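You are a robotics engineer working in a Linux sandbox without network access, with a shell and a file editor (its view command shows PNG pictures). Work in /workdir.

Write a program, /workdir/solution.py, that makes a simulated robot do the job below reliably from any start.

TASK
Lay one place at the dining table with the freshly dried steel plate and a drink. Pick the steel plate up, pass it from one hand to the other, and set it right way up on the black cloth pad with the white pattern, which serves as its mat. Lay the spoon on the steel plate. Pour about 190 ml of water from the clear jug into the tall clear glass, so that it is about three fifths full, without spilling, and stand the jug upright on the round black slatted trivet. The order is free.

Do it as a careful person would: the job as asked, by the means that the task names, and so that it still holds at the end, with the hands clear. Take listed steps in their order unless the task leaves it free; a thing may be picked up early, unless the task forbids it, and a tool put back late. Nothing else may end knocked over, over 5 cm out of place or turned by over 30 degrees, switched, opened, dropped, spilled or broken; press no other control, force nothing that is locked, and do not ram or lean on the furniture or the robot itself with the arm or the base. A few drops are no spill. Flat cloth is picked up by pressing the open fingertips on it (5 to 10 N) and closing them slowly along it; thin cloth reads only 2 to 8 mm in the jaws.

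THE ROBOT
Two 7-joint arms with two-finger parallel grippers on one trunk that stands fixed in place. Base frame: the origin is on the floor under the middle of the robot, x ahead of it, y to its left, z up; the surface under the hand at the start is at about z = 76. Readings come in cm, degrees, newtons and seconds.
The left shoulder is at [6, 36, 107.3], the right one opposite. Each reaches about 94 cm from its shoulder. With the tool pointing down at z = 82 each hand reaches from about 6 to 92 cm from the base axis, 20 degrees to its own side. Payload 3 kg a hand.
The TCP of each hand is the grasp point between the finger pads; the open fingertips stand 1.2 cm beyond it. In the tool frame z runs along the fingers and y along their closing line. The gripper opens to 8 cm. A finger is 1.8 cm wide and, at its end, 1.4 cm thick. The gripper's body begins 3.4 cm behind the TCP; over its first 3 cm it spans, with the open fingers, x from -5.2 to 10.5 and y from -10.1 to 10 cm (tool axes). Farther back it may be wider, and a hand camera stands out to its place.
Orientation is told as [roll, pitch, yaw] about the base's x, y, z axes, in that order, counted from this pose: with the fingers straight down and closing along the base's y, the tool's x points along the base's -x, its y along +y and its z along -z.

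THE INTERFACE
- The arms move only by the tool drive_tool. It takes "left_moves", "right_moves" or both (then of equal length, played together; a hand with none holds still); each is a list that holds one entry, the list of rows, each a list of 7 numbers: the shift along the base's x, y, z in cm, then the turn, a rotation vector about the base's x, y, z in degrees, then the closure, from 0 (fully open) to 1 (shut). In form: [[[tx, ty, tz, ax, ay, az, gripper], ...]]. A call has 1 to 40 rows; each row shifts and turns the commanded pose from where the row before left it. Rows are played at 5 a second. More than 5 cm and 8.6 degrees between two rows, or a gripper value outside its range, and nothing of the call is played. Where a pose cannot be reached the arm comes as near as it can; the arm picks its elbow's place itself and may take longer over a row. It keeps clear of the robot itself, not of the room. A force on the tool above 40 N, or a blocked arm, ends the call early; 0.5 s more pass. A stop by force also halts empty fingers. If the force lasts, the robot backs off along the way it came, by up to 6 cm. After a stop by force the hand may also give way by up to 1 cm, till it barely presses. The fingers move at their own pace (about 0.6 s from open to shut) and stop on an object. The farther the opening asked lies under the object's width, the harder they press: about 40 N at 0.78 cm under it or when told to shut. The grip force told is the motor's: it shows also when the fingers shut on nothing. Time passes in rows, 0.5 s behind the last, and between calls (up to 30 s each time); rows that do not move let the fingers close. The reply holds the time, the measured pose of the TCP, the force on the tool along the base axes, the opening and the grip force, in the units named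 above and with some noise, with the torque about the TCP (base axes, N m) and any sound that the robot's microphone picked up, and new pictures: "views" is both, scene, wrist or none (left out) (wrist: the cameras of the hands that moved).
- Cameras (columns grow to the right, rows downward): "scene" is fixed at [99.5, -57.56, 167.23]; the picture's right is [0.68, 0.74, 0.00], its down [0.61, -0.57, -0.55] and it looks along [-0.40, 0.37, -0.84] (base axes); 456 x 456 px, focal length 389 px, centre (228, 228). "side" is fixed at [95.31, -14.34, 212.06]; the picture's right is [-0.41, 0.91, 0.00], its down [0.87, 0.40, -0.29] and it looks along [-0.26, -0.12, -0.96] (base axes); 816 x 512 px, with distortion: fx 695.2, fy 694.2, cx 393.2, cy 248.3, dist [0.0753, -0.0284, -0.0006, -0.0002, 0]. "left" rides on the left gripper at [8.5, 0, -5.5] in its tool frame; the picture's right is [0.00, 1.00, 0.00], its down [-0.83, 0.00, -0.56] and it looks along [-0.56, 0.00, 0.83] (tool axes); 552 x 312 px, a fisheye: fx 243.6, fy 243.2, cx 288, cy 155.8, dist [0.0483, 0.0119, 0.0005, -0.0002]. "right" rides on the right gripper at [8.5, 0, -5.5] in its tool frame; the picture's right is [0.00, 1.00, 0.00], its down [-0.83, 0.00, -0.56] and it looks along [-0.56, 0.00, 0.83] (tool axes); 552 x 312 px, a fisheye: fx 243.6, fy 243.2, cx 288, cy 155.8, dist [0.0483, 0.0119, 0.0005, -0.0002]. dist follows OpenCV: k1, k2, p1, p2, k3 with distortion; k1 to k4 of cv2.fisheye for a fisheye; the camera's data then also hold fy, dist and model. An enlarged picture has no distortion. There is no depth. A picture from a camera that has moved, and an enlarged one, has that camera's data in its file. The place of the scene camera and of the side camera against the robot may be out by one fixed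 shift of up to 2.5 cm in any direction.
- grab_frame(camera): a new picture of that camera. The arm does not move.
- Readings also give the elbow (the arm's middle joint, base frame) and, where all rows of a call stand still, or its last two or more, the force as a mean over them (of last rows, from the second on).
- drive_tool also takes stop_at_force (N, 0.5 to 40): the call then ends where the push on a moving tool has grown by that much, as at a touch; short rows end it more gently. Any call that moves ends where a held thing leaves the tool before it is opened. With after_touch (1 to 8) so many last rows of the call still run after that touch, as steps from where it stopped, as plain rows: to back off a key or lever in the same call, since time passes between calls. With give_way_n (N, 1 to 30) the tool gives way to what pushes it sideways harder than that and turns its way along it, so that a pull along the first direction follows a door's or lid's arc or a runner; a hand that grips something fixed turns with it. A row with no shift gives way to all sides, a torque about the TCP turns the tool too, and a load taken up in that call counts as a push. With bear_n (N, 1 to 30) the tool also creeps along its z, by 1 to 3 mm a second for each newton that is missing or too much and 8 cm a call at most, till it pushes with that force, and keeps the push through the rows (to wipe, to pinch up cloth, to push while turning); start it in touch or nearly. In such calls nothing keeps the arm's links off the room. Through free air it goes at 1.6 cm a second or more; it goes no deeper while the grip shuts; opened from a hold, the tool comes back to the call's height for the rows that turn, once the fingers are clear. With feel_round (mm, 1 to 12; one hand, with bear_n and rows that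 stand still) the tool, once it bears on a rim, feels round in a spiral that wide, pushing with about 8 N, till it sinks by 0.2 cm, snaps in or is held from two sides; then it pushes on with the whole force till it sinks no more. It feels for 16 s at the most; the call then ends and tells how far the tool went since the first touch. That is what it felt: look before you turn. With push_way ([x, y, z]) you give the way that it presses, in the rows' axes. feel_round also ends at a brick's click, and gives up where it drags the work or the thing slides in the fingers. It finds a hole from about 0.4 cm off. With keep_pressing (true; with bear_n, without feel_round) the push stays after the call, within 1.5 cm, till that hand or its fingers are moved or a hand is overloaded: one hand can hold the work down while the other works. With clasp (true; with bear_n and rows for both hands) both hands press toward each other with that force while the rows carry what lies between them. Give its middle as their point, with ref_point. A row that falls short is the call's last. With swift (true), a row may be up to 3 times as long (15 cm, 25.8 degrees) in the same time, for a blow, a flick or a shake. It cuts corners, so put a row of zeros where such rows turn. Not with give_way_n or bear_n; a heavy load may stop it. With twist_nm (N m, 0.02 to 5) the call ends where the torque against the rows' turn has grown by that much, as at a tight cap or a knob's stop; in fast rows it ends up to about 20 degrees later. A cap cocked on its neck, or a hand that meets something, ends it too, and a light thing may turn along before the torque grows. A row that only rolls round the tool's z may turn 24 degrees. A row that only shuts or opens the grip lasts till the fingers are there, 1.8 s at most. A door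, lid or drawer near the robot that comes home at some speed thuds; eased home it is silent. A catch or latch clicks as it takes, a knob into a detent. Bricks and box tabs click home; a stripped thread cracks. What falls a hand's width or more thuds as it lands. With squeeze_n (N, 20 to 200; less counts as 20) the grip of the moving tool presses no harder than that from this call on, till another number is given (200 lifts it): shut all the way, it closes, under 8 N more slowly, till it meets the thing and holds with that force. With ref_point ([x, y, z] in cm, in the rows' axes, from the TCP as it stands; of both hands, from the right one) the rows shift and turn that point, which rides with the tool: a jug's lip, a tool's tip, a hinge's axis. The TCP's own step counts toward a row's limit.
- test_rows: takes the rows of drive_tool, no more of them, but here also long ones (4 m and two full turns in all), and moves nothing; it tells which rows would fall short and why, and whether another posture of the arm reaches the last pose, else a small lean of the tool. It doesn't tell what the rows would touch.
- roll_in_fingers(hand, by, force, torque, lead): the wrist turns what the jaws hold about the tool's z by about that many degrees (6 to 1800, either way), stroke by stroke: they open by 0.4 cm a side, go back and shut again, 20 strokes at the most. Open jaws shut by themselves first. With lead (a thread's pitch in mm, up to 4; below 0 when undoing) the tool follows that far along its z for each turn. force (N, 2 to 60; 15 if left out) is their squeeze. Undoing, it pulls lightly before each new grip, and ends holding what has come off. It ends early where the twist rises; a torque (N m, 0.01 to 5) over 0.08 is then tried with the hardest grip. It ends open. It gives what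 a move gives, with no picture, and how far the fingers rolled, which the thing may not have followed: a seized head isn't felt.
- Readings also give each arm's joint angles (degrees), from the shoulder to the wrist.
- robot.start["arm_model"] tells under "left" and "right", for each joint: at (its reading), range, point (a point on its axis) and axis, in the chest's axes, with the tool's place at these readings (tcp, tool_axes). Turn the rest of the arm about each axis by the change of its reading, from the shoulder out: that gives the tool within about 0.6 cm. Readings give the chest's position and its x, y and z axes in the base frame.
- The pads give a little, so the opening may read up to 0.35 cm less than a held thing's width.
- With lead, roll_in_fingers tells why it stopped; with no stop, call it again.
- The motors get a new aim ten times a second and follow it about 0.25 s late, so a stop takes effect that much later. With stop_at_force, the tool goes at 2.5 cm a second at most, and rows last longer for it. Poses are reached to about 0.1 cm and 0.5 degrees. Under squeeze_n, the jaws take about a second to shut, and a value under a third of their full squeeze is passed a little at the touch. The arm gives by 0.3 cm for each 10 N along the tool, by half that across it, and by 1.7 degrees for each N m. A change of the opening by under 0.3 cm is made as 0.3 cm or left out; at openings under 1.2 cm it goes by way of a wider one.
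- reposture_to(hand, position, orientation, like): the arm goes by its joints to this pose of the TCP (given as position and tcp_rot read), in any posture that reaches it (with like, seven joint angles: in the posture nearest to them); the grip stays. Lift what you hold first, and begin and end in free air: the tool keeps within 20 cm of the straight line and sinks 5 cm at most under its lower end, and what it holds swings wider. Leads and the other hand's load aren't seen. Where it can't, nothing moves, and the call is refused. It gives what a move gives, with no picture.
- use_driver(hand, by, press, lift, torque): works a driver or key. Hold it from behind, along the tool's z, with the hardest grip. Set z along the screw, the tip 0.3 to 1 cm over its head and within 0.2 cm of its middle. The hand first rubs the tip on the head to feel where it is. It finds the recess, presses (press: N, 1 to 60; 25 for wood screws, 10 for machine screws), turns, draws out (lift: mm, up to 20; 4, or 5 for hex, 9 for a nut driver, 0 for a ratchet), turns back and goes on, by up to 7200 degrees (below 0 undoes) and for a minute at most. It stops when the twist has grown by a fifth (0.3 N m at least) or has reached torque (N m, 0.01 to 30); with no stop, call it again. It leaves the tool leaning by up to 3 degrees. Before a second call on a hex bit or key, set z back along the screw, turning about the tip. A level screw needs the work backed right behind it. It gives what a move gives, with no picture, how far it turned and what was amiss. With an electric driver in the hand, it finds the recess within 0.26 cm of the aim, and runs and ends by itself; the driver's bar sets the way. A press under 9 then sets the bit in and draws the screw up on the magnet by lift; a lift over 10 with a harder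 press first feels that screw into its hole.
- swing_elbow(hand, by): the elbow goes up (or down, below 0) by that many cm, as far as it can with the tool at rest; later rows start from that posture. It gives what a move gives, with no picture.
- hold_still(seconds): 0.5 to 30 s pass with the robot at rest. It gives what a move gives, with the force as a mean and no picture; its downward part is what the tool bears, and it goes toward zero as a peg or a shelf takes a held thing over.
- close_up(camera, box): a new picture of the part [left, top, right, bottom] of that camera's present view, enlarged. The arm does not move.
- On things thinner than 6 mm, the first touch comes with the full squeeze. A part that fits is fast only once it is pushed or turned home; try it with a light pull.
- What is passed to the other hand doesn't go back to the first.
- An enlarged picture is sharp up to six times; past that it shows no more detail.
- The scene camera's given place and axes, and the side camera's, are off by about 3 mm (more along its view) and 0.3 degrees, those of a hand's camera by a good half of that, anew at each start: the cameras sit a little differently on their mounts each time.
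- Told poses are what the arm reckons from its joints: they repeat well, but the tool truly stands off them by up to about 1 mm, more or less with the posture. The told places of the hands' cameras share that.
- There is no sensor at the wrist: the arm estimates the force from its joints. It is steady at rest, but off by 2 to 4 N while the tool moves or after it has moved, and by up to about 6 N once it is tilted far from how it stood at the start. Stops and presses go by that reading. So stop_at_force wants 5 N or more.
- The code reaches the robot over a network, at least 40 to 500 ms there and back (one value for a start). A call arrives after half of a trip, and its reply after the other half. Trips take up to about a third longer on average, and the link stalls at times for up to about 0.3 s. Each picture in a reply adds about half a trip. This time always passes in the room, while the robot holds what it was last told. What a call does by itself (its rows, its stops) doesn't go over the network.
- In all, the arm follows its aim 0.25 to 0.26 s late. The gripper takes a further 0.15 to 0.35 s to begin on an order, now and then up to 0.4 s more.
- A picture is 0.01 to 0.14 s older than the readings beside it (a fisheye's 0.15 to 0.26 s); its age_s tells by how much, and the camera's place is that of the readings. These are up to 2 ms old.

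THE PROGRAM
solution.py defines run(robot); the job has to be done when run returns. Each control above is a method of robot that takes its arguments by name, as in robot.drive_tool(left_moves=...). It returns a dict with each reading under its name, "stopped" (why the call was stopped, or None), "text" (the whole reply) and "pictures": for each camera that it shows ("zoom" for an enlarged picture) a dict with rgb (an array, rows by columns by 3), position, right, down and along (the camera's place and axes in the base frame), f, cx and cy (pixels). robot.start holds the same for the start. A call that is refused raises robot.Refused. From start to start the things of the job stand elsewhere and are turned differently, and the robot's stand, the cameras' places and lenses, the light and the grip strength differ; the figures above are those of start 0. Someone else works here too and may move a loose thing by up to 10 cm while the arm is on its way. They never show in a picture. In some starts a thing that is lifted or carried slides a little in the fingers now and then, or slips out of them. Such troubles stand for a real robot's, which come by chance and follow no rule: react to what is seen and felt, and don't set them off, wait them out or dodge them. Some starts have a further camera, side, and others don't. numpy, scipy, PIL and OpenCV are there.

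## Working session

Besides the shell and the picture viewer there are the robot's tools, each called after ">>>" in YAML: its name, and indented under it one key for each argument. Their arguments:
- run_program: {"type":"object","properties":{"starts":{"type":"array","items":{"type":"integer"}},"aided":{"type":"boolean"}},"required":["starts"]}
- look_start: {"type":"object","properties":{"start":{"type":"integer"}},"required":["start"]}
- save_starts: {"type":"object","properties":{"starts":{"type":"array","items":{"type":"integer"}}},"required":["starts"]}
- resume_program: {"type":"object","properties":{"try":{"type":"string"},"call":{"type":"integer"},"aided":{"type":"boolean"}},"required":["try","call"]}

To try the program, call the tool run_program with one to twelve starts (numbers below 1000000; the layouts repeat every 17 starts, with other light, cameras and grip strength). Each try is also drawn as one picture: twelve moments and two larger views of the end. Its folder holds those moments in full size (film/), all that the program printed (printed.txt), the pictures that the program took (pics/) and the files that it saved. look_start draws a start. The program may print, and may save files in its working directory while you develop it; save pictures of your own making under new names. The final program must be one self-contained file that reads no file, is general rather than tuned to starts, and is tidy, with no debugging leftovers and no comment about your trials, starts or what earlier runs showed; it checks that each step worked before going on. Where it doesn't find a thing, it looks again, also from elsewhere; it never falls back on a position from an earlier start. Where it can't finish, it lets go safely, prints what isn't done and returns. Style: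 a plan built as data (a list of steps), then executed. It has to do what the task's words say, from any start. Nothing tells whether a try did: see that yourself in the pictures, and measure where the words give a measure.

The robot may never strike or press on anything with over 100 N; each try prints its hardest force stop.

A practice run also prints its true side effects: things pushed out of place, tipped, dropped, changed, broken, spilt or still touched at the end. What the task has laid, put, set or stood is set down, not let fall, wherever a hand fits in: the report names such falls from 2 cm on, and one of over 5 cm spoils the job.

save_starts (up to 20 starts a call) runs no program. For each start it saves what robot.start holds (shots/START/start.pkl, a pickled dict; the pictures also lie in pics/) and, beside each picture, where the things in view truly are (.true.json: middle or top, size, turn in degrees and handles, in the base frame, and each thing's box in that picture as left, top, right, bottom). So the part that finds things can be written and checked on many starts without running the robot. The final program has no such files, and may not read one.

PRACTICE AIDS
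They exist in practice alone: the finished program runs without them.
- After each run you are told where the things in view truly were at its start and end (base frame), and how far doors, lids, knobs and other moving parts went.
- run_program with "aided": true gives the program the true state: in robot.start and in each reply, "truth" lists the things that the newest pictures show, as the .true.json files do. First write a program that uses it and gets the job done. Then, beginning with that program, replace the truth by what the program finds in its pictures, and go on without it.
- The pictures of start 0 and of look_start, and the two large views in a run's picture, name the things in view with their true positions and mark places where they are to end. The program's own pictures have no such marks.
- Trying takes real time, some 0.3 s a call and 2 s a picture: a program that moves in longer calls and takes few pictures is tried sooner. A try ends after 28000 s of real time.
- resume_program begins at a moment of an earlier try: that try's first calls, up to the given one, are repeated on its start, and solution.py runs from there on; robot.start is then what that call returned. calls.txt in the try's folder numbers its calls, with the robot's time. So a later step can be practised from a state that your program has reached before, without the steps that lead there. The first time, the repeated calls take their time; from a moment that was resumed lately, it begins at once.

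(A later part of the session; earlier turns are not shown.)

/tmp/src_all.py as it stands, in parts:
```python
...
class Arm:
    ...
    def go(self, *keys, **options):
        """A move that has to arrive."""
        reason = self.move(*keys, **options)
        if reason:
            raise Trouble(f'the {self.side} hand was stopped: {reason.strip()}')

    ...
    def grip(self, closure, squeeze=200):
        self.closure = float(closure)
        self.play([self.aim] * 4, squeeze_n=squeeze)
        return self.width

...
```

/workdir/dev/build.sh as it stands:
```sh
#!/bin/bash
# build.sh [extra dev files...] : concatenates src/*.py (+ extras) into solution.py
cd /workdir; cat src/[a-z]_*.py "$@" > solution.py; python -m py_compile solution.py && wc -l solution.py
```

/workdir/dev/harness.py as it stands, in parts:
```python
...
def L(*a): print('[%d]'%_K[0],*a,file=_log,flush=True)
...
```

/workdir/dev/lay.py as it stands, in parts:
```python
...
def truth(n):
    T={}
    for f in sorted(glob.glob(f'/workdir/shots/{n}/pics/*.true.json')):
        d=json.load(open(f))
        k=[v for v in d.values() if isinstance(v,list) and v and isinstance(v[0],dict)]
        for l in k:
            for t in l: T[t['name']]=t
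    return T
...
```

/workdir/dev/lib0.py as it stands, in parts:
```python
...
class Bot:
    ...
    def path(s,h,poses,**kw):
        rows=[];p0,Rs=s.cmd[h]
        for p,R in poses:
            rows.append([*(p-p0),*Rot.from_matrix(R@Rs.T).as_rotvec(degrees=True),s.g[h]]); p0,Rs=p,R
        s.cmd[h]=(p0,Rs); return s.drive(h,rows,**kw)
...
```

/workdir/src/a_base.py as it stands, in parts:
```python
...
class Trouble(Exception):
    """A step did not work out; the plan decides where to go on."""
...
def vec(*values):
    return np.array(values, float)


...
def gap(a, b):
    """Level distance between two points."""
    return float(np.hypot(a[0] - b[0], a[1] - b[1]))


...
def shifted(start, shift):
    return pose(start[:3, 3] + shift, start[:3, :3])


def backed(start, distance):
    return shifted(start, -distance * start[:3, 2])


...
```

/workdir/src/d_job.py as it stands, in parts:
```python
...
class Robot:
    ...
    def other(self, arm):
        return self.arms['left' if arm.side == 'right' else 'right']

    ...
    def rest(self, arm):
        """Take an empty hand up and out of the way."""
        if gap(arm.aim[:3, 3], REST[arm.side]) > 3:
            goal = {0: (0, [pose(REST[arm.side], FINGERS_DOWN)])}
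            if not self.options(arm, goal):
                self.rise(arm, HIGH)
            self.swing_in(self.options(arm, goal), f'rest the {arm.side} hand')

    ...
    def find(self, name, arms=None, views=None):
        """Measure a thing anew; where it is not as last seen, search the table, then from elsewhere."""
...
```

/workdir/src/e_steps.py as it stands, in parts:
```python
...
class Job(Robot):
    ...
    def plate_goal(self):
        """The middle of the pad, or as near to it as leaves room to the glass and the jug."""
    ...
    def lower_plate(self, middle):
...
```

```bash
cd /workdir; for s in 26 18 19 20 21 22 24 27; do echo "### $s"; grep -E "==|TROUBLE|MOVED|text|refused|short|held|water" runs/028_start$s/log.txt | cut -c1-170 | awk '{printf "%s\n",$0}' | grep -v " water [0-9]" ; done | head -150
```

```text
### 26
[0] == find_things t 0.0 cpu 0
[36] == pick_plate t 41.8 cpu 9
[54]   held plate right err(tool) [-0.3 -0.7  0.4] w 0.49 tilt 16/11 yaw -100/-164.0
[56] == pass_plate t 72.4 cpu 11
[57]   held plate right err(tool) [ 0.3 -0.1 -0.2] w 0.49 tilt 8/8 yaw -110/-174.0
[71]   held plate left err(tool) [-0.1 -0.  -0. ] w 0.23 tilt 9/8 yaw 70/-174.0
[74] == set_plate t 106.9 cpu 15
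[83]   held plate left err(tool) [-0.5  0.5  0.3] w 0.23 tilt 18/17 yaw 45/160.0
[87]   held plate left err(tool) [-0.5  1.6  0.3] w 0.41 tilt 22/15 yaw 45/161.0
[88]   held plate left err(tool) [-0.5  3.5  0.8] w 0.75 tilt 28/9 yaw 45/161.0
[89]   held plate left err(tool) [-0.4  5.3  1.7] w 1.16 tilt 34/5 yaw 46/161.0
[99] == pick_spoon t 147.7 cpu 19
[114]   held spoon right err(tool) [ 0.5 -0.  -0. ] w 0.67 tilt 0/1 yaw -90/-91.0
[115] == lay_spoon t 172.1 cpu 23
[124]   text drive_tool ["stopped in row 13 (right hand): the force on the tool changed by as much as was asked; the commanded pose now lies on the row's line, as far alo
[130] == pick_jug t 198.1 cpu 24
[176]   held jug right err(tool) [-0.2  0.3 -0.6] w 6.64 tilt 5/4 yaw -135/-136.0
[177] == pour t 292.3 cpu 31
[195]   held jug right err(tool) [-0.  -0.2 -0.1] w 6.64 tilt 42/42 yaw -130/-130.0
[242]  water None tilt 70.3/71
[246]  water None tilt 72.7/73
[268] == stand_jug t 409.1 cpu 34
[302] == inspect t 460.1 cpu 37
### 18
[0] == find_things t 0.0 cpu 0
[36] == pick_plate t 47.0 cpu 9
[54]   held plate right err(tool) [ 0.2 -0.5  0.4] w 0.35 tilt 16/12 yaw -100/-89.0
[56] == pass_plate t 81.1 cpu 11
[57]   held plate right err(tool) [ 0.4  0.2 -0.3] w 0.35 tilt 8/7 yaw -110/-99.0
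[68]   held plate right err(tool) [-0.2  0.3 -0.1] w 0.32 tilt 7/7 yaw -110/-99.0
[71]   held plate left err(tool) [-0.2 -0.1 -0.2] w 0.23 tilt 7/7 yaw 70/-99.0
[74] == set_plate t 118.8 cpu 15
[83]   held plate left err(tool) [ 0.5  0.1 -0.4] w 0.23 tilt 18/17 yaw 45/-123.0
[87]   held plate left err(tool) [ 0.5  1.6 -0.2] w 0.41 tilt 21/13 yaw 45/-124.0
[88]   held plate left err(tool) [0.5 3.4 0.3] w 0.78 tilt 27/8 yaw 45/-124.0
[89]   held plate left err(tool) [0.5 5.3 1.2] w 1.19 tilt 34/3 yaw 45/-124.0
[99] == pick_spoon t 162.2 cpu 20
[114]   held spoon right err(tool) [0.3 0.  0. ] w 0.67 tilt 0/0 yaw -90/-89.0
[115] == lay_spoon t 189.7 cpu 23
[124]   text drive_tool ["stopped in row 14 (right hand): the force on the tool changed by as much as was asked; the commanded pose now lies on the row's line, as far alo
[130] == pick_jug t 217.4 cpu 24
[176]   held jug right err(tool) [-0.2  0.5 -0.1] w 6.61 tilt 5/3 yaw -127/-125.0
[177] == pour t 318.6 cpu 32
[196]   held jug right err(tool) [ 0.2 -0.2  0.1] w 6.61 tilt 43/42 yaw -120/-119.0
[243]  water None tilt 70.7/70
[247]  water None tilt 72.9/72
[269] == stand_jug t 453.4 cpu 35
[306] == inspect t 515.8 cpu 38
### 19
[0] == find_things t 0.0 cpu 0
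[36] == pick_plate t 45.5 cpu 9
[54]   held plate right err(tool) [-0.  -0.7  0.5] w 0.34 tilt 16/10 yaw -100/-89.0
[56] == pass_plate t 75.8 cpu 11
[57]   held plate right err(tool) [0.  0.  0.1] w 0.34 tilt 8/7 yaw -110/-99.0
[71]   held plate left err(tool) [-0.2  0.   0.2] w 0.2 tilt 7/7 yaw 70/-99.0
[74] == set_plate t 112.0 cpu 15
[87]   held plate left err(tool) [-0.1  1.3  0.2] w 0.41 tilt 21/13 yaw 45/-124.0
[88]   held plate left err(tool) [-0.1  3.3  0.6] w 0.78 tilt 27/8 yaw 45/-124.0
[89]   held plate left err(tool) [-0.1  5.1  1.6] w 1.19 tilt 34/3 yaw 45/-124.0
[99] == pick_spoon t 153.6 cpu 19
[114]   held spoon right err(tool) [ 0.1 -0.1  0. ] w 0.75 tilt 0/1 yaw -90/-90.0
[115] == lay_spoon t 180.3 cpu 23
[124]   text drive_tool ["stopped in row 13 (right hand): the force on the tool changed by as much as was asked; the commanded pose now lies on the row's line, as far alo
[130] == pick_jug t 207.1 cpu 24
[176]   held jug right err(tool) [-0.2  0.3 -0.3] w 6.66 tilt 5/3 yaw 174/175.0
[177] == pour t 311.6 cpu 31
[247]  water None tilt 71.1/71
[251]  water None tilt 73.5/73
[273] == stand_jug t 442.7 cpu 34
[309] == inspect t 497.0 cpu 37
### 20
[0] == find_things t 0.0 cpu 0
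[36] == pick_plate t 58.0 cpu 9
[54]   held plate right err(tool) [-0.3  0.1 -0.1] w 0.31 tilt 16/17 yaw -100/180.0
[56] == pass_plate t 97.8 cpu 11
[57]   held plate right err(tool) [ 0.3  0.1 -0.2] w 0.31 tilt 8/8 yaw -90/-170.0
[71]   held plate left err(tool) [ 0.1 -0.1  0. ] w 0.22 tilt 8/8 yaw 90/-170.0
[74] == set_plate t 141.9 cpu 15
[87]   held plate left err(tool) [0.2 1.2 0.2] w 0.38 tilt 20/14 yaw 45/145.0
[88]   held plate left err(tool) [0.2 3.2 0.7] w 0.77 tilt 27/8 yaw 45/145.0
[89]   held plate left err(tool) [0.2 5.  1.6] w 1.19 tilt 33/4 yaw 45/145.0
[99] == pick_spoon t 193.1 cpu 20
[114]   held spoon right err(tool) [0.4 0.1 0. ] w 0.7 tilt 0/1 yaw -90/-91.0
[115] == lay_spoon t 226.0 cpu 24
[124]   text drive_tool ["stopped in row 13 (right hand): the force on the tool changed by as much as was asked; the commanded pose now lies on the row's line, as far alo
[130] == pick_jug t 258.6 cpu 25
[176]   held jug right err(tool) [-0.  -0.4  0.3] w 6.58 tilt 5/3 yaw 152/148.0
[177] == pour t 380.6 cpu 36
[204]   held jug right err(tool) [-0.2 -0.  -0.1] w 6.65 tilt 46/47 yaw -130/-136.0
[273] == stand_jug t 544.9 cpu 40
[309] == inspect t 610.5 cpu 42
### 21
[0] == find_things t 0.0 cpu 0
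[36] == pick_plate t 50.9 cpu 10
[54]   held plate right err(tool) [ 0.3  0.1 -0.1] w 0.31 tilt 16/17 yaw -60/-94.0
[56] == pass_plate t 86.3 cpu 11
[71]   held plate left err(tool) [ 0.  -0.1  0. ] w 0.22 tilt 8/8 yaw 90/-124.0
[74] == set_plate t 125.1 cpu 15
[87]   held plate left err(tool) [-0.1  1.5 -0.1] w 0.41 tilt 23/14 yaw 45/-169.0
[88]   held plate left err(tool) [-0.1  3.6  0.4] w 0.77 tilt 29/8 yaw 46/-169.0
[89]   held plate left err(tool) [-0.2  5.4  1.3] w 1.22 tilt 35/3 yaw 46/-168.0
[99] == pick_spoon t 170.4 cpu 20
[114]   held spoon right err(tool) [ 0.1  0.  -0. ] w 0.71 tilt 0/1 yaw -90/-90.0
[115] == lay_spoon t 200.2 cpu 24
[124]   text drive_tool ["stopped in row 14 (right hand): the force on the tool changed by as much as was asked; the commanded pose now lies on the row's line, as far alo
[130] == pick_jug t 231.7 cpu 24
[157]   held jug right err(tool) [-0.1 -0.4  0.3] w 6.6 tilt 5/3 yaw 128/122.0
[158] == pour t 298.7 cpu 31
[185]   held jug right err(tool) [-0.1  0.1 -0.1] w 6.65 tilt 41/42 yaw -122/-129.0
[258] == stand_jug t 449.1 cpu 35
[295] == inspect t 509.6 cpu 37
### 22
[0] == find_things t 0.0 cpu 0
[36] == pick_plate t 45.5 cpu 10
[54]   held plate right err(tool) [ 0.4 -0.5  0.3] w 0.4 tilt 16/11 yaw -100/-176.0
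[56] == pass_plate t 75.2 cpu 12
[57]   held plate right err(tool) [ 0.1  0.1 -0.4] w 0.4 tilt 8/8 yaw -90/-166.0
[71]   held plate left err(tool) [ 0.1 -0.  -0.1] w 0.23 tilt 9/8 yaw 90/-167.0
[74] == set_plate t 110.3 cpu 16
[83]   held plate left err(tool) [-0.4 -0.1  0.3] w 0.23 tilt 18/18 yaw 45/148.0
[87]   held plate left err(tool) [-0.4  1.3  0.4] w 0.4 tilt 20/14 yaw 45/149.0
[88]   held plate left err(tool) [-0.4  3.2  0.9] w 0.78 tilt 26/8 yaw 45/149.0
[89]   held plate left err(tool) [-0.4  4.9  1.8] w 1.18 tilt 33/4 yaw 44/148.0
[99] == pick_spoon t 152.7 cpu 21
[114]   held spoon right err(tool) [-0.  -0.1 -0.2] w 0.72 tilt 0/1 yaw -90/-91.0
[115] == lay_spoon t 178.3 cpu 25
[124]   text drive_tool ["stopped in row 13 (right hand): the force on the tool changed by as much as was asked; the commanded pose now lies on the row's line, as far alo
[130] == pick_jug t 204.9 cpu 25
[176]   held jug right err(tool) [-0.1 -0.3 -0. ] w 6.53 tilt 5/3 yaw 156/151.0
[177] == pour t 305.4 cpu 36
[199]   held jug right err(tool) [-0.3 -0.1 -0.5] w 6.55 tilt 42/42 yaw -142/-147.0
[246]  water None tilt 70.4/70
[250]  water None tilt 72.9/73
[272] == stand_jug t 425.8 cpu 39
[309] == inspect t 482.3 cpu 42
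### 24
[0] == find_things t 0.0 cpu 0
[36] == pick_plate t 60.2 cpu 9
[54]   held plate right err(tool) [-0.5  0.1 -0.2] w 0.32 tilt 16/17 yaw -100/90.0
[56] == pass_plate t 98.9 cpu 11
[57]   held plate right err(tool) [ 0.   0.  -0.3] w 0.32 tilt 8/8 yaw -90/100.0
[71]   held plate left err(tool) [-0. -0.  0.] w 0.22 tilt 8/8 yaw 90/100.0
[74] == set_plate t 141.9 cpu 15
[83]   held plate left err(tool) [-0.6  0.2  0.2] w 0.22 tilt 18/17 yaw 45/56.0
[87]   held plate left err(tool) [-0.6  1.6  0.2] w 0.4 tilt 22/14 yaw 45/55.0
[88]   held plate left err(tool) [-0.6  3.5  0.7] w 0.77 tilt 27/8 yaw 45/55.0
[89]   held plate left err(tool) [-0.6  5.2  1.5] w 1.18 tilt 34/4 yaw 45/55.0
[99] == pick_spoon t 194.4 cpu 20
[114]   held spoon right err(tool) [ 0.2 -0.  -0. ] w 0.74 tilt 0/0 yaw -90/-90.0
```

View /workdir/runs/028_start21/film.png

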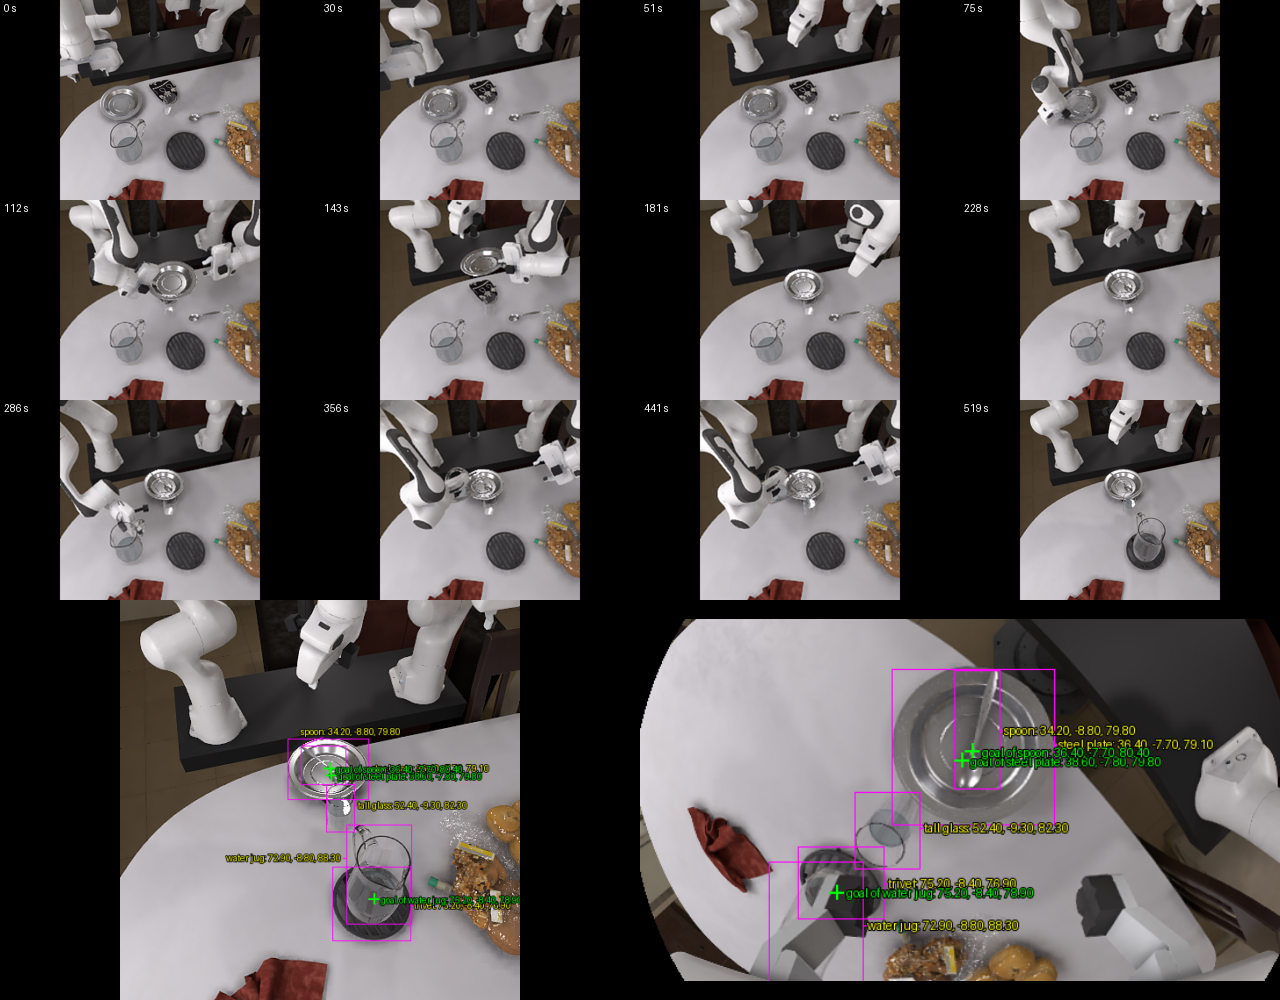

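```bash
cd /workdir; cat dev/lay.py; cat dev/ed.py; cat dev/d.sh; sed -n 1,200p dev/dry.py; grep -c "MOVED\|TROUBLE" runs/028*/log.txt
```

```text
import json,glob,pickle,numpy as np
def truth(n):
    T={}
    for f in sorted(glob.glob(f'/workdir/shots/{n}/pics/*.true.json')):
        d=json.load(open(f))
        k=[v for v in d.values() if isinstance(v,list) and v and isinstance(v[0],dict)]
        for l in k:
            for t in l: T[t['name']]=t
    return T
def start(n): return pickle.load(open(f'/workdir/shots/{n}/start.pkl','rb'))
if __name__=='__main__':
    for n in range(20):
        T=truth(n); s=start(n)
        print(n,' '.join('%s(%.0f,%.0f%s)'%(k.split()[-1][:5],*T[k]['centre'][:2],',%d'%T[k]['yaw'] if k in('water jug','spoon') else '') for k in ['steel plate','pot holder','spoon','water jug','tall glass','trivet'] if k in T), np.round(s['left_position']),np.round(s['right_position']),np.round(s['pictures']['scene']['position']),np.round(s['chest position']), [k for k in T if k not in ['steel plate','pot holder','spoon','water jug','tall glass','trivet']])
def sub(f,a,b,n=1):
    s=open(f).read(); assert s.count(a)>=1,(f,a); assert n==0 or s.count(a)==n,(f,a,s.count(a)); open(f,'w').write(s.replace(a,b))
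def between(f,a,b,new):
    s=open(f).read(); i=s.index(a); j=s.index(b,i) if b else len(s); open(f,'w').write(s[:i]+new+s[j:])
a,b,c,d,e=['/workdir/src/'+x+'.py' for x in 'a_base b_arm c_see d_job e_steps'.split()]
#!/bin/bash
cd /workdir; export OMP_NUM_THREADS=1; (python dev/dry.py 0,1,2,3,4,5,6,7,8 $1 > /tmp/d1.txt 2>&1 & python dev/dry.py 9,10,11,12,13,14,15,16 $1 > /tmp/d2.txt 2>&1; wait); cat /tmp/d1.txt /tmp/d2.txt | sed 's/The place is laid.*/ok/' | cut -c1-${2:-300}
"""Dry run of the planner with own kinematics, perception = truth.  dry.py [layouts] [seed] """
import sys,time,os,copy; sys.path.insert(0,'/workdir/dev'); from ds import *; import lay
G=source(); globals().update(G)
np.set_printoptions(suppress=True,precision=1,linewidth=200)
N={'plate':'steel plate','trivet':'trivet','pad':'pot holder','jug':'water jug','glass':'tall glass','spoon':'spoon'}
def tf(T,n):
    o=T[N[n]]; yaw=o.get('yaw',0); return standing(vec(*o['centre'][:2],76)-(2.2*heading(yaw) if n=='jug' else 0),yaw)
def world():
    if not os.path.exists('/workdir/dev/world.pkl'):
        W={}
        for n,d in sets():
            top,cl=table_top([View(p) for t,p,_,_ in d if t.startswith('survey_')])
            W.setdefault(n%17,(top,cl,{k:tf(d[-1][2],k) for k in N}))
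        pickle.dump(W,open('/workdir/dev/world.pkl','wb'))
    return pickle.load(open('/workdir/dev/world.pkl','rb'))
class Fake:
    class Refused(Exception): pass
    def __init__(s,n): s.start=s.rep=lay.start(n); s.rep['stopped']=None; s.rep['text']=''; s.rows=0
    def put(s,side,q):
        a=s.job.arms[side]; T=a.forward(q[None])[0][0]; s.rep=dict(s.rep,text='',stopped=None)
        s.rep[side+'_joint angles']=np.degrees(q); s.rep[side+'_position']=T[:3,3]
        with warnings.catch_warnings():
            warnings.simplefilter('ignore'); s.rep[side+'_tcp_rot']=Rotation.from_matrix(T[:3,:3]@FINGERS_DOWN).as_euler('xyz',degrees=True)
        return s.rep
    def follow(s,k):
        side='left' if 'left_moves' in k else 'right'; a=s.job.arms[side]; keys=[a.aim]
        for r in k[side+'_moves'][0]: keys.append(pose(keys[-1][:3,3]+r[:3],turn(r[3:6])@keys[-1][:3,:3]))
        q,_,_,sl=a.track(a.joints[None],np.array(keys)[None]); return side,q[0,-1],sl[0],r[6]
    def drive_tool(s,**k):
        side,q,sl,c=s.follow(k); s.put(side,q); b=s.job.busy.get(side); s.rows+=len(k[side+'_moves'][0])
        w=8*(1-c)
        if c==1: w={'plate':2.5 if k.get('squeeze_n')==20 and side not in s.job.held else .3,'spoon':.7}.get(b,0)
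        if c==1 and b=='jug': w=2.2
        if c==0 and b=='jug': w=6.4
        s.rep[side+'_gripper_width']=w
        if sl<0: s.rep['text']='out of reach'; print('   !! out of reach',side,round(sl),np.degrees(q).round())
        return s.rep
    def test_rows(s,**k): return {'text':'fall short' if s.follow(k)[2]<0 else ''}
    def reposture_to(s,hand,like,**k): return s.put(hand,np.radians(like))
    def hold_still(s,**k): return s.rep
    def grab_frame(s,camera): return s.start
def make(n,things=None,verbose=False):
    top,cl,T=W[n]; T=dict(things or T); fake=Fake(n)
    class J(G['Job0']):
        def __init__(s,r): super().__init__(r); fake.job=s; G['water_in']=s.water; s.table,s.heaps=top,cl; s.things=dict(T); s.ways=[]
        def find_things(s): s.rest(s.arms['left'])
        def seen(s,name,arm,near,*a,**k): return near
        def confirm(s,name,arm,*a): return s.things[name]
        def lower_jug(s,o): s.ways.append('down %s %s %.0f'%(o.arm.side[0],np.round(o.tag),o.merit)); super().lower_jug(o)
        def way_for(s,w,*a):
            o=super().way_for(w,*a)
            if w.__name__[0]=='p': s.ways.append('pour %s %.0f'%(o.tag,o.merit))
            return o
        def find_if_in_view(s,name,arm):
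            if not s.views_of(arm, s.place(name) + Z * SHAPES[name].level, SHAPES[name].size): s.ways.append('NOVIEW '+name)
            super().find_if_in_view(name,arm)
        def check_still_there(s,name,arm):
            o=s.views_of(arm, s.place(name) + Z * SHAPES[name].level, SHAPES[name].size); s.ways.append('hover %s'%(('%s %.0f'%(o[0].tag,o[0].merit)) if o else 'NOVIEW'))
            super().check_still_there(name,arm)
        def survey(s,*a): return []
        def seen_in_hand(s,*a,**k): return True
        def snap(s,*a,**k): return None
        def check_spoon(s,arm): pass
        def water(s,*a,**k):
            a_=s.worker; s.most=max(getattr(s,'most',0),np.degrees(np.arccos(min(1,(a_.aim@s.held[a_.side].frame)[2,2])))); return max(0,(s.most-73)*27)
        def swing_in(s,o,what):
            r=super().swing_in(o,what)
            if not what.startswith(('look','rest')): s.ways.append('%s:%s %s %.0f/%d'%(what.split()[-1],r.arm.side[0],r.tag,r.merit,len(o)))
            return r
    return fake,J
W=world(); G['Job0']=G['Job']; PLAN0=list(G['PLAN'])
def perturb(n,seed):
    top,cl,T=W[n]; r=np.random.default_rng(seed*100+n); T=dict(T)
    while True:
        k=r.choice(os.environ.get('WHAT','plate,jug,jug,glass,trivet,spoon,pad').split(',')); F=standing(T[k][:3,3]+heading(r.uniform(0,360))*r.uniform(4,10),bearing(T[k][:3,0])+r.uniform(-20,20)); p=F[:3,3]
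        if all(gap(p,T[o][:3,3])>SHAPES[k].size+SHAPES[o].size*(.6 if o=='spoon' else 1)+1 for o in T if o!=k) and room_to_heaps(np.r_[p+Z,SHAPES[k].size*(.5 if k=='spoon' else 1)][None,None],cl)[0]>1 and top[around(p,SHAPES[k].size*.5)].all():
            T[k]=F; return T,'%s->%s'%(k,p[:2])
def dry(n,seed=0,only=None):
    T,note=perturb(n,seed) if seed else (None,'')
    fake,J=make(n,T); G['Job']=J; t=time.time()
    G['PLAN'][:]=[p._replace(action=getattr(J,p.action.__name__),tries=min(p.tries,int(os.environ.get('TRIES',1)))) for p in PLAN0 if not only or p.action.__name__ in only]
    print('%2d'%n,note,end=' ')
    G["run"](fake); print('     ',' | '.join(fake.job.ways),'%.0fs'%(time.time()-t),flush=True); return fake
def explain(d,top=6):
    s=d['self']; sl,room=d['slack'],d['room']; arm=d['arm']
    for i in np.argsort(-(np.minimum(sl,12)/4+np.minimum(room,2)))[:top]:
        h=d['hand'][i:i+1]; lk=arm.track(d['joints'][i:i+1],d['keys'][d['numbers'][i:i+1]])[2]; ps=s.posts(d['skip']); r=[room_to_posts(h,[p])[0] for p in ps] or [99]; hp=room_to_heaps(h,s.heaps)[0]; k=int(np.argmin(r)); q=d['at_keys'][i]
        bi=np.argmin([room_to_posts(h[:,:,b:b+1],ps[k:k+1])[0] for b in range(h.shape[2])]); pi=np.argmin([room_to_posts(h[:,b:b+1],ps[k:k+1])[0] for b in range(h.shape[1])])
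        print('  ',arm.side,d['tags'][d['numbers'][i]],'slack %.0f room %.1f'%(sl[i],room[i]),'heap %.1f hand %.1f'%(hp,r[k]),np.round(ps[k]),'ball',d['body'][bi],'at %d/%d'%(pi,h.shape[1]),'other %.1f'%room_to_balls(h,d['avoid'])[0],'LINK post %.1f heap %.1f oth %.1f low %.1f'%(room_to_posts(lk,s.posts())[0],room_to_heaps(lk,s.heaps)[0],room_to_balls(lk,d['avoid'])[0],(lk[...,2]-lk[...,3]).min()-76),'keyslack',arm.slack(q).round(),np.degrees(q[np.argmin(arm.slack(q))]).round())
def at(n,facts=(),things=None):
    fake,J=make(n,things); j=J(fake); j.rest(j.arms['left']); j.rest(j.arms['right']); j.things['plate']=standing(j.plate_goal()); return j
if __name__=='__main__':
    ns=range(17) if len(sys.argv)<2 or sys.argv[1]=='all' else map(int,sys.argv[1].split(','))
    for n in ns:
        for seed in (map(int,sys.argv[2].split(',')) if len(sys.argv)>2 else [0]): dry(n,seed,os.environ.get('ONLY'))
runs/028_start18/log.txt:0
runs/028_start19/log.txt:0
runs/028_start20/log.txt:0
runs/028_start21/log.txt:0
runs/028_start22/log.txt:0
runs/028_start24/log.txt:0
runs/028_start26/log.txt:0
runs/028_start27/log.txt:0
```

```bash
cd /workdir; python dev/lay.py | cut -c1-150 | head -17
cat > dev/inject.py <<'EOF'

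# ---- dev: fault injection, mode by layout (glass position)
_MODES=MODES_HERE
def _mode():
    g=_J[0].things.get('glass')
    if not hasattr(_J[0],'_m'):
        if g is None: return None
        _J[0]._m=min(_MODES,key=lambda m:gap(m[0],g[:3,3]))[1]; L('MODE',_J[0]._m)
    return _J[0]._m
_cnt=Counter()
def _once(k,n=1):
    _cnt[k]+=1; return _cnt[k]<=n
def _inj(f):
    @functools.wraps(f)
    def g(job):
        m,n=_mode() or '',f.__name__
        if 'A' in m and n=='set_plate' and _once('A',3): L('INJ A'); raise Trouble('injected')
        if 'B' in m and n=='pass_plate' and _once('B',4): L('INJ B'); raise Trouble('injected')
        if 'C' in m and n=='lay_spoon' and _once('C',3): L('INJ C'); raise Trouble('injected')
        if 'D' in m and n=='lay_spoon' and _once('D'):
            L('INJ D'); a=job.worker; a.go(shifted(a.aim,-Z*8)); a.grip(0.5); a.grip(1)
        if 'E' in m and n=='pass_plate' and _once('E'):
            L('INJ E'); a=job.worker; a.grip(0.5); a.go(shifted(a.aim,Z*3)); a.grip(1)
        if 'F' in m and n=='set_plate' and _once('F'):
            L('INJ F'); a=job.worker; a.go(shifted(a.aim,-Z*8)); a.grip(0.5); a.go(backed(a.aim,2)); a.grip(1)
        if 'G' in m and n=='set_plate' and _once('G'):
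            L('INJ G'); job.rest(job.other(job.worker)); job.lower_plate(job.plate_goal()+vec(0,6,0)); job.find('plate'); return
        if 'H' in m and n=='stand_jug' and _once('H',3): L('INJ H'); raise Trouble('injected')
        return f(job)
    return g
PLAN=[p._replace(action=_inj(p.action)) for p in PLAN]
EOF
cat > dev/inj.sh <<'EOF'
#!/bin/bash
# inj.sh layout:mode ... 
cd /workdir; M=$(python - "$@" <<'P'
import sys; sys.path.insert(0,'/workdir/dev'); import lay
print([(lay.truth(int(a.split(':')[0]))['tall glass']['centre'][:2],a.split(':')[1]) for a in sys.argv[1:]])
P
); sed "s/MODES_HERE/$M/" dev/inject.py > /tmp/inj.py; grep _MODES= /tmp/inj.py; dev/build.sh dev/harness.py /tmp/inj.py
EOF
chmod +x dev/inj.sh; dev/inj.sh 0:AC 6:BD 8:E 11:F 12:GH
```

```text
0 plate(54,-45) holde(48,-18) spoon(70,-2,-90) jug(78,-52,-90) glass(80,-32) trive(89,-17) [ 48.   3. 120.] [ 49. -40. 120.] [100. -58. 167.] [ -0.  -
1 plate(51,-33) holde(48,-8) spoon(70,8,-90) jug(78,-42,-90) glass(68,-23) trive(92,-8) [ 58.   5. 123.] [ 54. -36. 114.] [113.  43. 141.] [ -0.  -0. 
2 plate(51,-38) holde(48,-13) spoon(70,3,-90) jug(75,-34,55) glass(94,-14) trive(79,-11) [ 64.  15. 122.] [ 50. -40. 120.] [ 65. -76. 156.] [ -0.   0.
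3 plate(44,-41) holde(38,-13) spoon(60,3,-90) jug(68,-47,-90) glass(53,-17) trive(69,-11) [ 33.   4. 115.] [ 42. -41. 114.] [ 79. -62. 165.] [ -0.  -0
4 plate(41,-33) holde(38,-8) spoon(60,8,-90) jug(68,-31,127) glass(52,-9) trive(75,-8) [ 48.   3. 122.] [ 44. -29. 115.] [102. -19. 166.] [ -0.  -0. 1
5 plate(50,-45) holde(44,-18) spoon(65,-2,-90) jug(73,-52,-90) glass(72,-20) trive(91,-19) [ 62.   4. 112.] [ 47. -40. 121.] [113. -45. 169.] [  0.   
6 plate(41,-48) holde(38,-23) spoon(60,-7,-90) jug(67,-43,-170) glass(67,-29) trive(90,-26) [ 33.  -3. 115.] [ 47. -47. 115.] [111. -31. 168.] [ -0.  
7 plate(48,-44) holde(44,-18) spoon(65,-2,-90) jug(73,-52,-90) glass(90,-24) trive(74,-16) [ 49.   1. 114.] [ 35. -41. 112.] [ 79.  26. 157.] [ -0.   
8 plate(42,-39) holde(38,-18) spoon(60,-2,-90) jug(68,-42,-91) glass(64,-26) trive(83,-18) [ 53.   3. 116.] [ 44. -42. 122.] [ 85. -87. 153.] [  0.  -
9 plate(54,-44) holde(48,-18) spoon(70,-2,-90) jug(78,-52,-90) glass(86,-31) trive(79,-16) [ 52.   1. 117.] [ 43. -37. 112.] [111. -28. 164.] [  0.   
10 plate(53,-42) holde(48,-18) spoon(70,-2,-90) jug(79,-44,180) glass(64,-22) trive(91,-19) [ 53.   6. 122.] [ 41. -46. 118.] [117. -14. 168.] [  0.  
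11 plate(46,-30) holde(44,-8) spoon(65,8,-90) jug(73,-42,-90) glass(65,-21) trive(86,-8) [ 56.   3. 116.] [ 49. -45. 118.] [ 93. -60. 163.] [  0.   0.
12 plate(46,-38) holde(44,-13) spoon(65,3,-90) jug(73,-47,-90) glass(66,-29) trive(74,-11) [ 56.   6. 122.] [ 49. -40. 122.] [103. -41. 166.] [  0.   
13 plate(51,-38) holde(48,-13) spoon(70,3,-90) jug(78,-47,-90) glass(68,-32) trive(91,-14) [ 33.   4. 115.] [ 47. -39. 117.] [113. -46. 164.] [  0.   
14 plate(46,-43) holde(44,-18) spoon(65,-2,-90) jug(73,-52,-90) glass(79,-36) trive(90,-17) [ 34.  -3. 117.] [ 37. -38. 122.] [100. -68. 167.] [ -0.  
15 plate(46,-48) holde(44,-23) spoon(65,-7,-90) jug(73,-57,-90) glass(58,-29) trive(74,-21) [ 33.  -5. 112.] [ 44. -47. 120.] [101. -68. 160.] [ -0.  
16 plate(54,-41) holde(48,-13) spoon(70,3,-90) jug(78,-47,-90) glass(94,-21) trive(79,-11) [ 67.   9. 116.] [ 42. -42. 121.] [104. -59. 161.] [  0.  -
_MODES=[([80.4, -32.2], 'AC'), ([66.6, -29.4], 'BD'), ([64.5, -26.0], 'E'), ([65.2, -20.9], 'F'), ([66.5, -29.3], 'GH')]
1710 solution.py
```

```bash
cd /workdir; dev/inj.sh 0:AC 6:BD 8:E 11:F 15:GH
```

```text
_MODES=[([80.4, -32.2], 'AC'), ([66.6, -29.4], 'BD'), ([64.5, -26.0], 'E'), ([65.2, -20.9], 'F'), ([58.3, -29.0], 'GH')]
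1710 solution.py
```

>>> run_program:
  starts: [51,40,42,28,32]
  aided: true

```text
start 51: the program ran to its end; ended at 155 s after 106 calls; force stops 0; side effects: steel plate is still touched; picture: runs/029_start51/film.png
truly, at the start (base frame, cm): steel plate middle [53.5, -45.0, 77.4], turned -175.0 degrees; pot holder middle [48.5, -17.9, 76.9]; spoon middle [70.0, -2.0, 76.8], turned -90.0 degrees; water jug middle [78.0, -52.4, 86.5], turned -90.0 degrees; tall glass middle [80.4, -32.2, 82.3], turned -107.0 degrees; trivet middle [88.6, -17.2, 76.9], turned -178.0 degrees
truly, at the end (base frame, cm): steel plate middle [52.0, -17.9, 105.3], turned -145.0 degrees; pot holder middle [48.5, -17.9, 76.9]; spoon middle [70.0, -2.0, 76.8], turned -90.0 degrees; water jug middle [78.0, -52.4, 86.5], turned -90.0 degrees; tall glass middle [80.4, -32.2, 82.3], turned -107.0 degrees; trivet middle [88.6, -17.2, 76.9], turned -178.0 degrees
pick_plate: the fingers missed the wall of the plate
set_plate: injected
set_plate: injected
set_plate: injected
put_plate_back: there is no free way to set the plate down
put_plate_back: there is no free way to set the plate down
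Not done: plate on its mat, spoon on the plate, glass filled, jug on the trivet, hands free

start 40: the program ran to its end; ended at 719 s after 403 calls; force stops 1, the hardest at 40 N; side effects: none; picture: runs/029_start40/film.png
truly, at the start (base frame, cm): steel plate middle [41.0, -48.0, 77.4], turned -90.0 degrees; pot holder middle [38.5, -22.9, 76.9]; spoon middle [60.0, -7.0, 76.8], turned -90.0 degrees; water jug middle [66.6, -42.9, 86.5], turned -170.0 degrees; tall glass middle [66.6, -29.4, 82.3], turned 137.0 degrees; trivet middle [89.7, -25.5, 76.9], turned 165.0 degrees
truly, at the end (base frame, cm): steel plate middle [38.3, -22.6, 79.2], turned -56.0 degrees; pot holder middle [38.5, -22.9, 76.9]; spoon middle [38.3, -24.4, 79.8], turned 91.0 degrees; water jug middle [87.0, -25.6, 88.3], turned -180.0 degrees; tall glass middle [66.6, -29.4, 82.3], turned 137.0 degrees; trivet middle [89.7, -25.5, 76.9], turned 165.0 degrees
pass_plate: injected
pass_plate: injected
pass_plate: injected
pass_plate: injected
The place is laid, with 189 ml in the glass.

start 42: the program ran to its end; ended at 614 s after 365 calls; force stops 0; side effects: none; picture: runs/029_start42/film.png
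truly, at the start (base frame, cm): steel plate middle [42.0, -39.4, 77.4], turned 102.0 degrees; pot holder middle [38.5, -17.9, 76.9]; spoon middle [60.0, -2.0, 76.8], turned -90.0 degrees; water jug middle [68.3, -42.1, 86.5], turned -91.0 degrees; tall glass middle [64.5, -26.0, 82.3], turned -26.0 degrees; trivet middle [82.9, -18.4, 76.9], turned 32.0 degrees
truly, at the end (base frame, cm): steel plate middle [38.5, -17.8, 79.2], turned 8.0 degrees; pot holder middle [38.6, -17.9, 76.9]; spoon middle [36.3, -18.0, 79.8], turned 14.0 degrees; water jug middle [81.0, -18.9, 88.3], turned -163.0 degrees; tall glass middle [64.5, -26.0, 82.3], turned -26.0 degrees; trivet middle [82.9, -18.4, 76.9], turned 32.0 degrees
pass_plate: the plate has left the right hand
The place is laid, with 184 ml in the glass.

start 28: the program ran to its end; ended at 831 s after 497 calls; force stops 0; side effects: none; picture: runs/029_start28/film.png
truly, at the start (base frame, cm): steel plate middle [46.4, -30.4, 77.4], turned -6.0 degrees; pot holder middle [43.5, -7.9, 76.9]; spoon middle [65.0, 8.0, 76.8], turned -90.0 degrees; water jug middle [73.0, -42.4, 86.5], turned -90.0 degrees; tall glass middle [65.2, -20.9, 82.3], turned 50.0 degrees; trivet middle [85.6, -8.0, 76.9], turned 12.0 degrees
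truly, at the end (base frame, cm): steel plate middle [42.9, -7.2, 79.2], turned 41.0 degrees; pot holder middle [42.7, -6.7, 76.9]; spoon middle [40.8, -7.1, 79.8], turned 0.0 degrees; water jug middle [83.9, -9.2, 88.3], turned -154.0 degrees; tall glass middle [65.2, -20.9, 82.3], turned 51.0 degrees; trivet middle [85.6, -8.0, 76.9], turned 12.0 degrees
set_plate: the pad was not found
lay_spoon: the plate is off the pad
set_plate: the pad was not found
The place is laid, with 192 ml in the glass.

start 32: the program ran to its end; ended at 683 s after 417 calls; force stops 0; side effects: none; picture: runs/029_start32/film.png
truly, at the start (base frame, cm): steel plate middle [46.0, -48.0, 77.4], turned -90.0 degrees; pot holder middle [43.5, -22.9, 76.9]; spoon middle [65.0, -7.0, 76.8], turned -90.0 degrees; water jug middle [73.0, -57.4, 86.5], turned -90.0 degrees; tall glass middle [58.3, -29.0, 82.3], turned 153.0 degrees; trivet middle [74.0, -21.0, 76.9], turned -90.0 degrees
truly, at the end (base frame, cm): steel plate middle [42.7, -17.2, 78.8], turned -131.0 degrees; pot holder middle [43.1, -23.4, 76.9]; spoon middle [65.0, -7.0, 76.8], turned -90.0 degrees; water jug middle [72.2, -22.3, 88.3], turned -151.0 degrees; tall glass middle [58.3, -29.0, 82.3], turned 154.0 degrees; trivet middle [74.0, -21.0, 76.9], turned -90.0 degrees; lid middle [79.9, -7.6, 77.1], turned -44.0 degrees
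pick_plate: the fingers missed the wall of the plate
pick_plate: the fingers missed the wall of the plate
pick_plate: the plate is not where it was
pick_plate: the fingers missed the wall of the plate
pick_plate: the plate is not where it was
stand_jug: injected
stand_jug: injected
stand_jug: injected
Not done: plate on its mat, spoon on the plate
```

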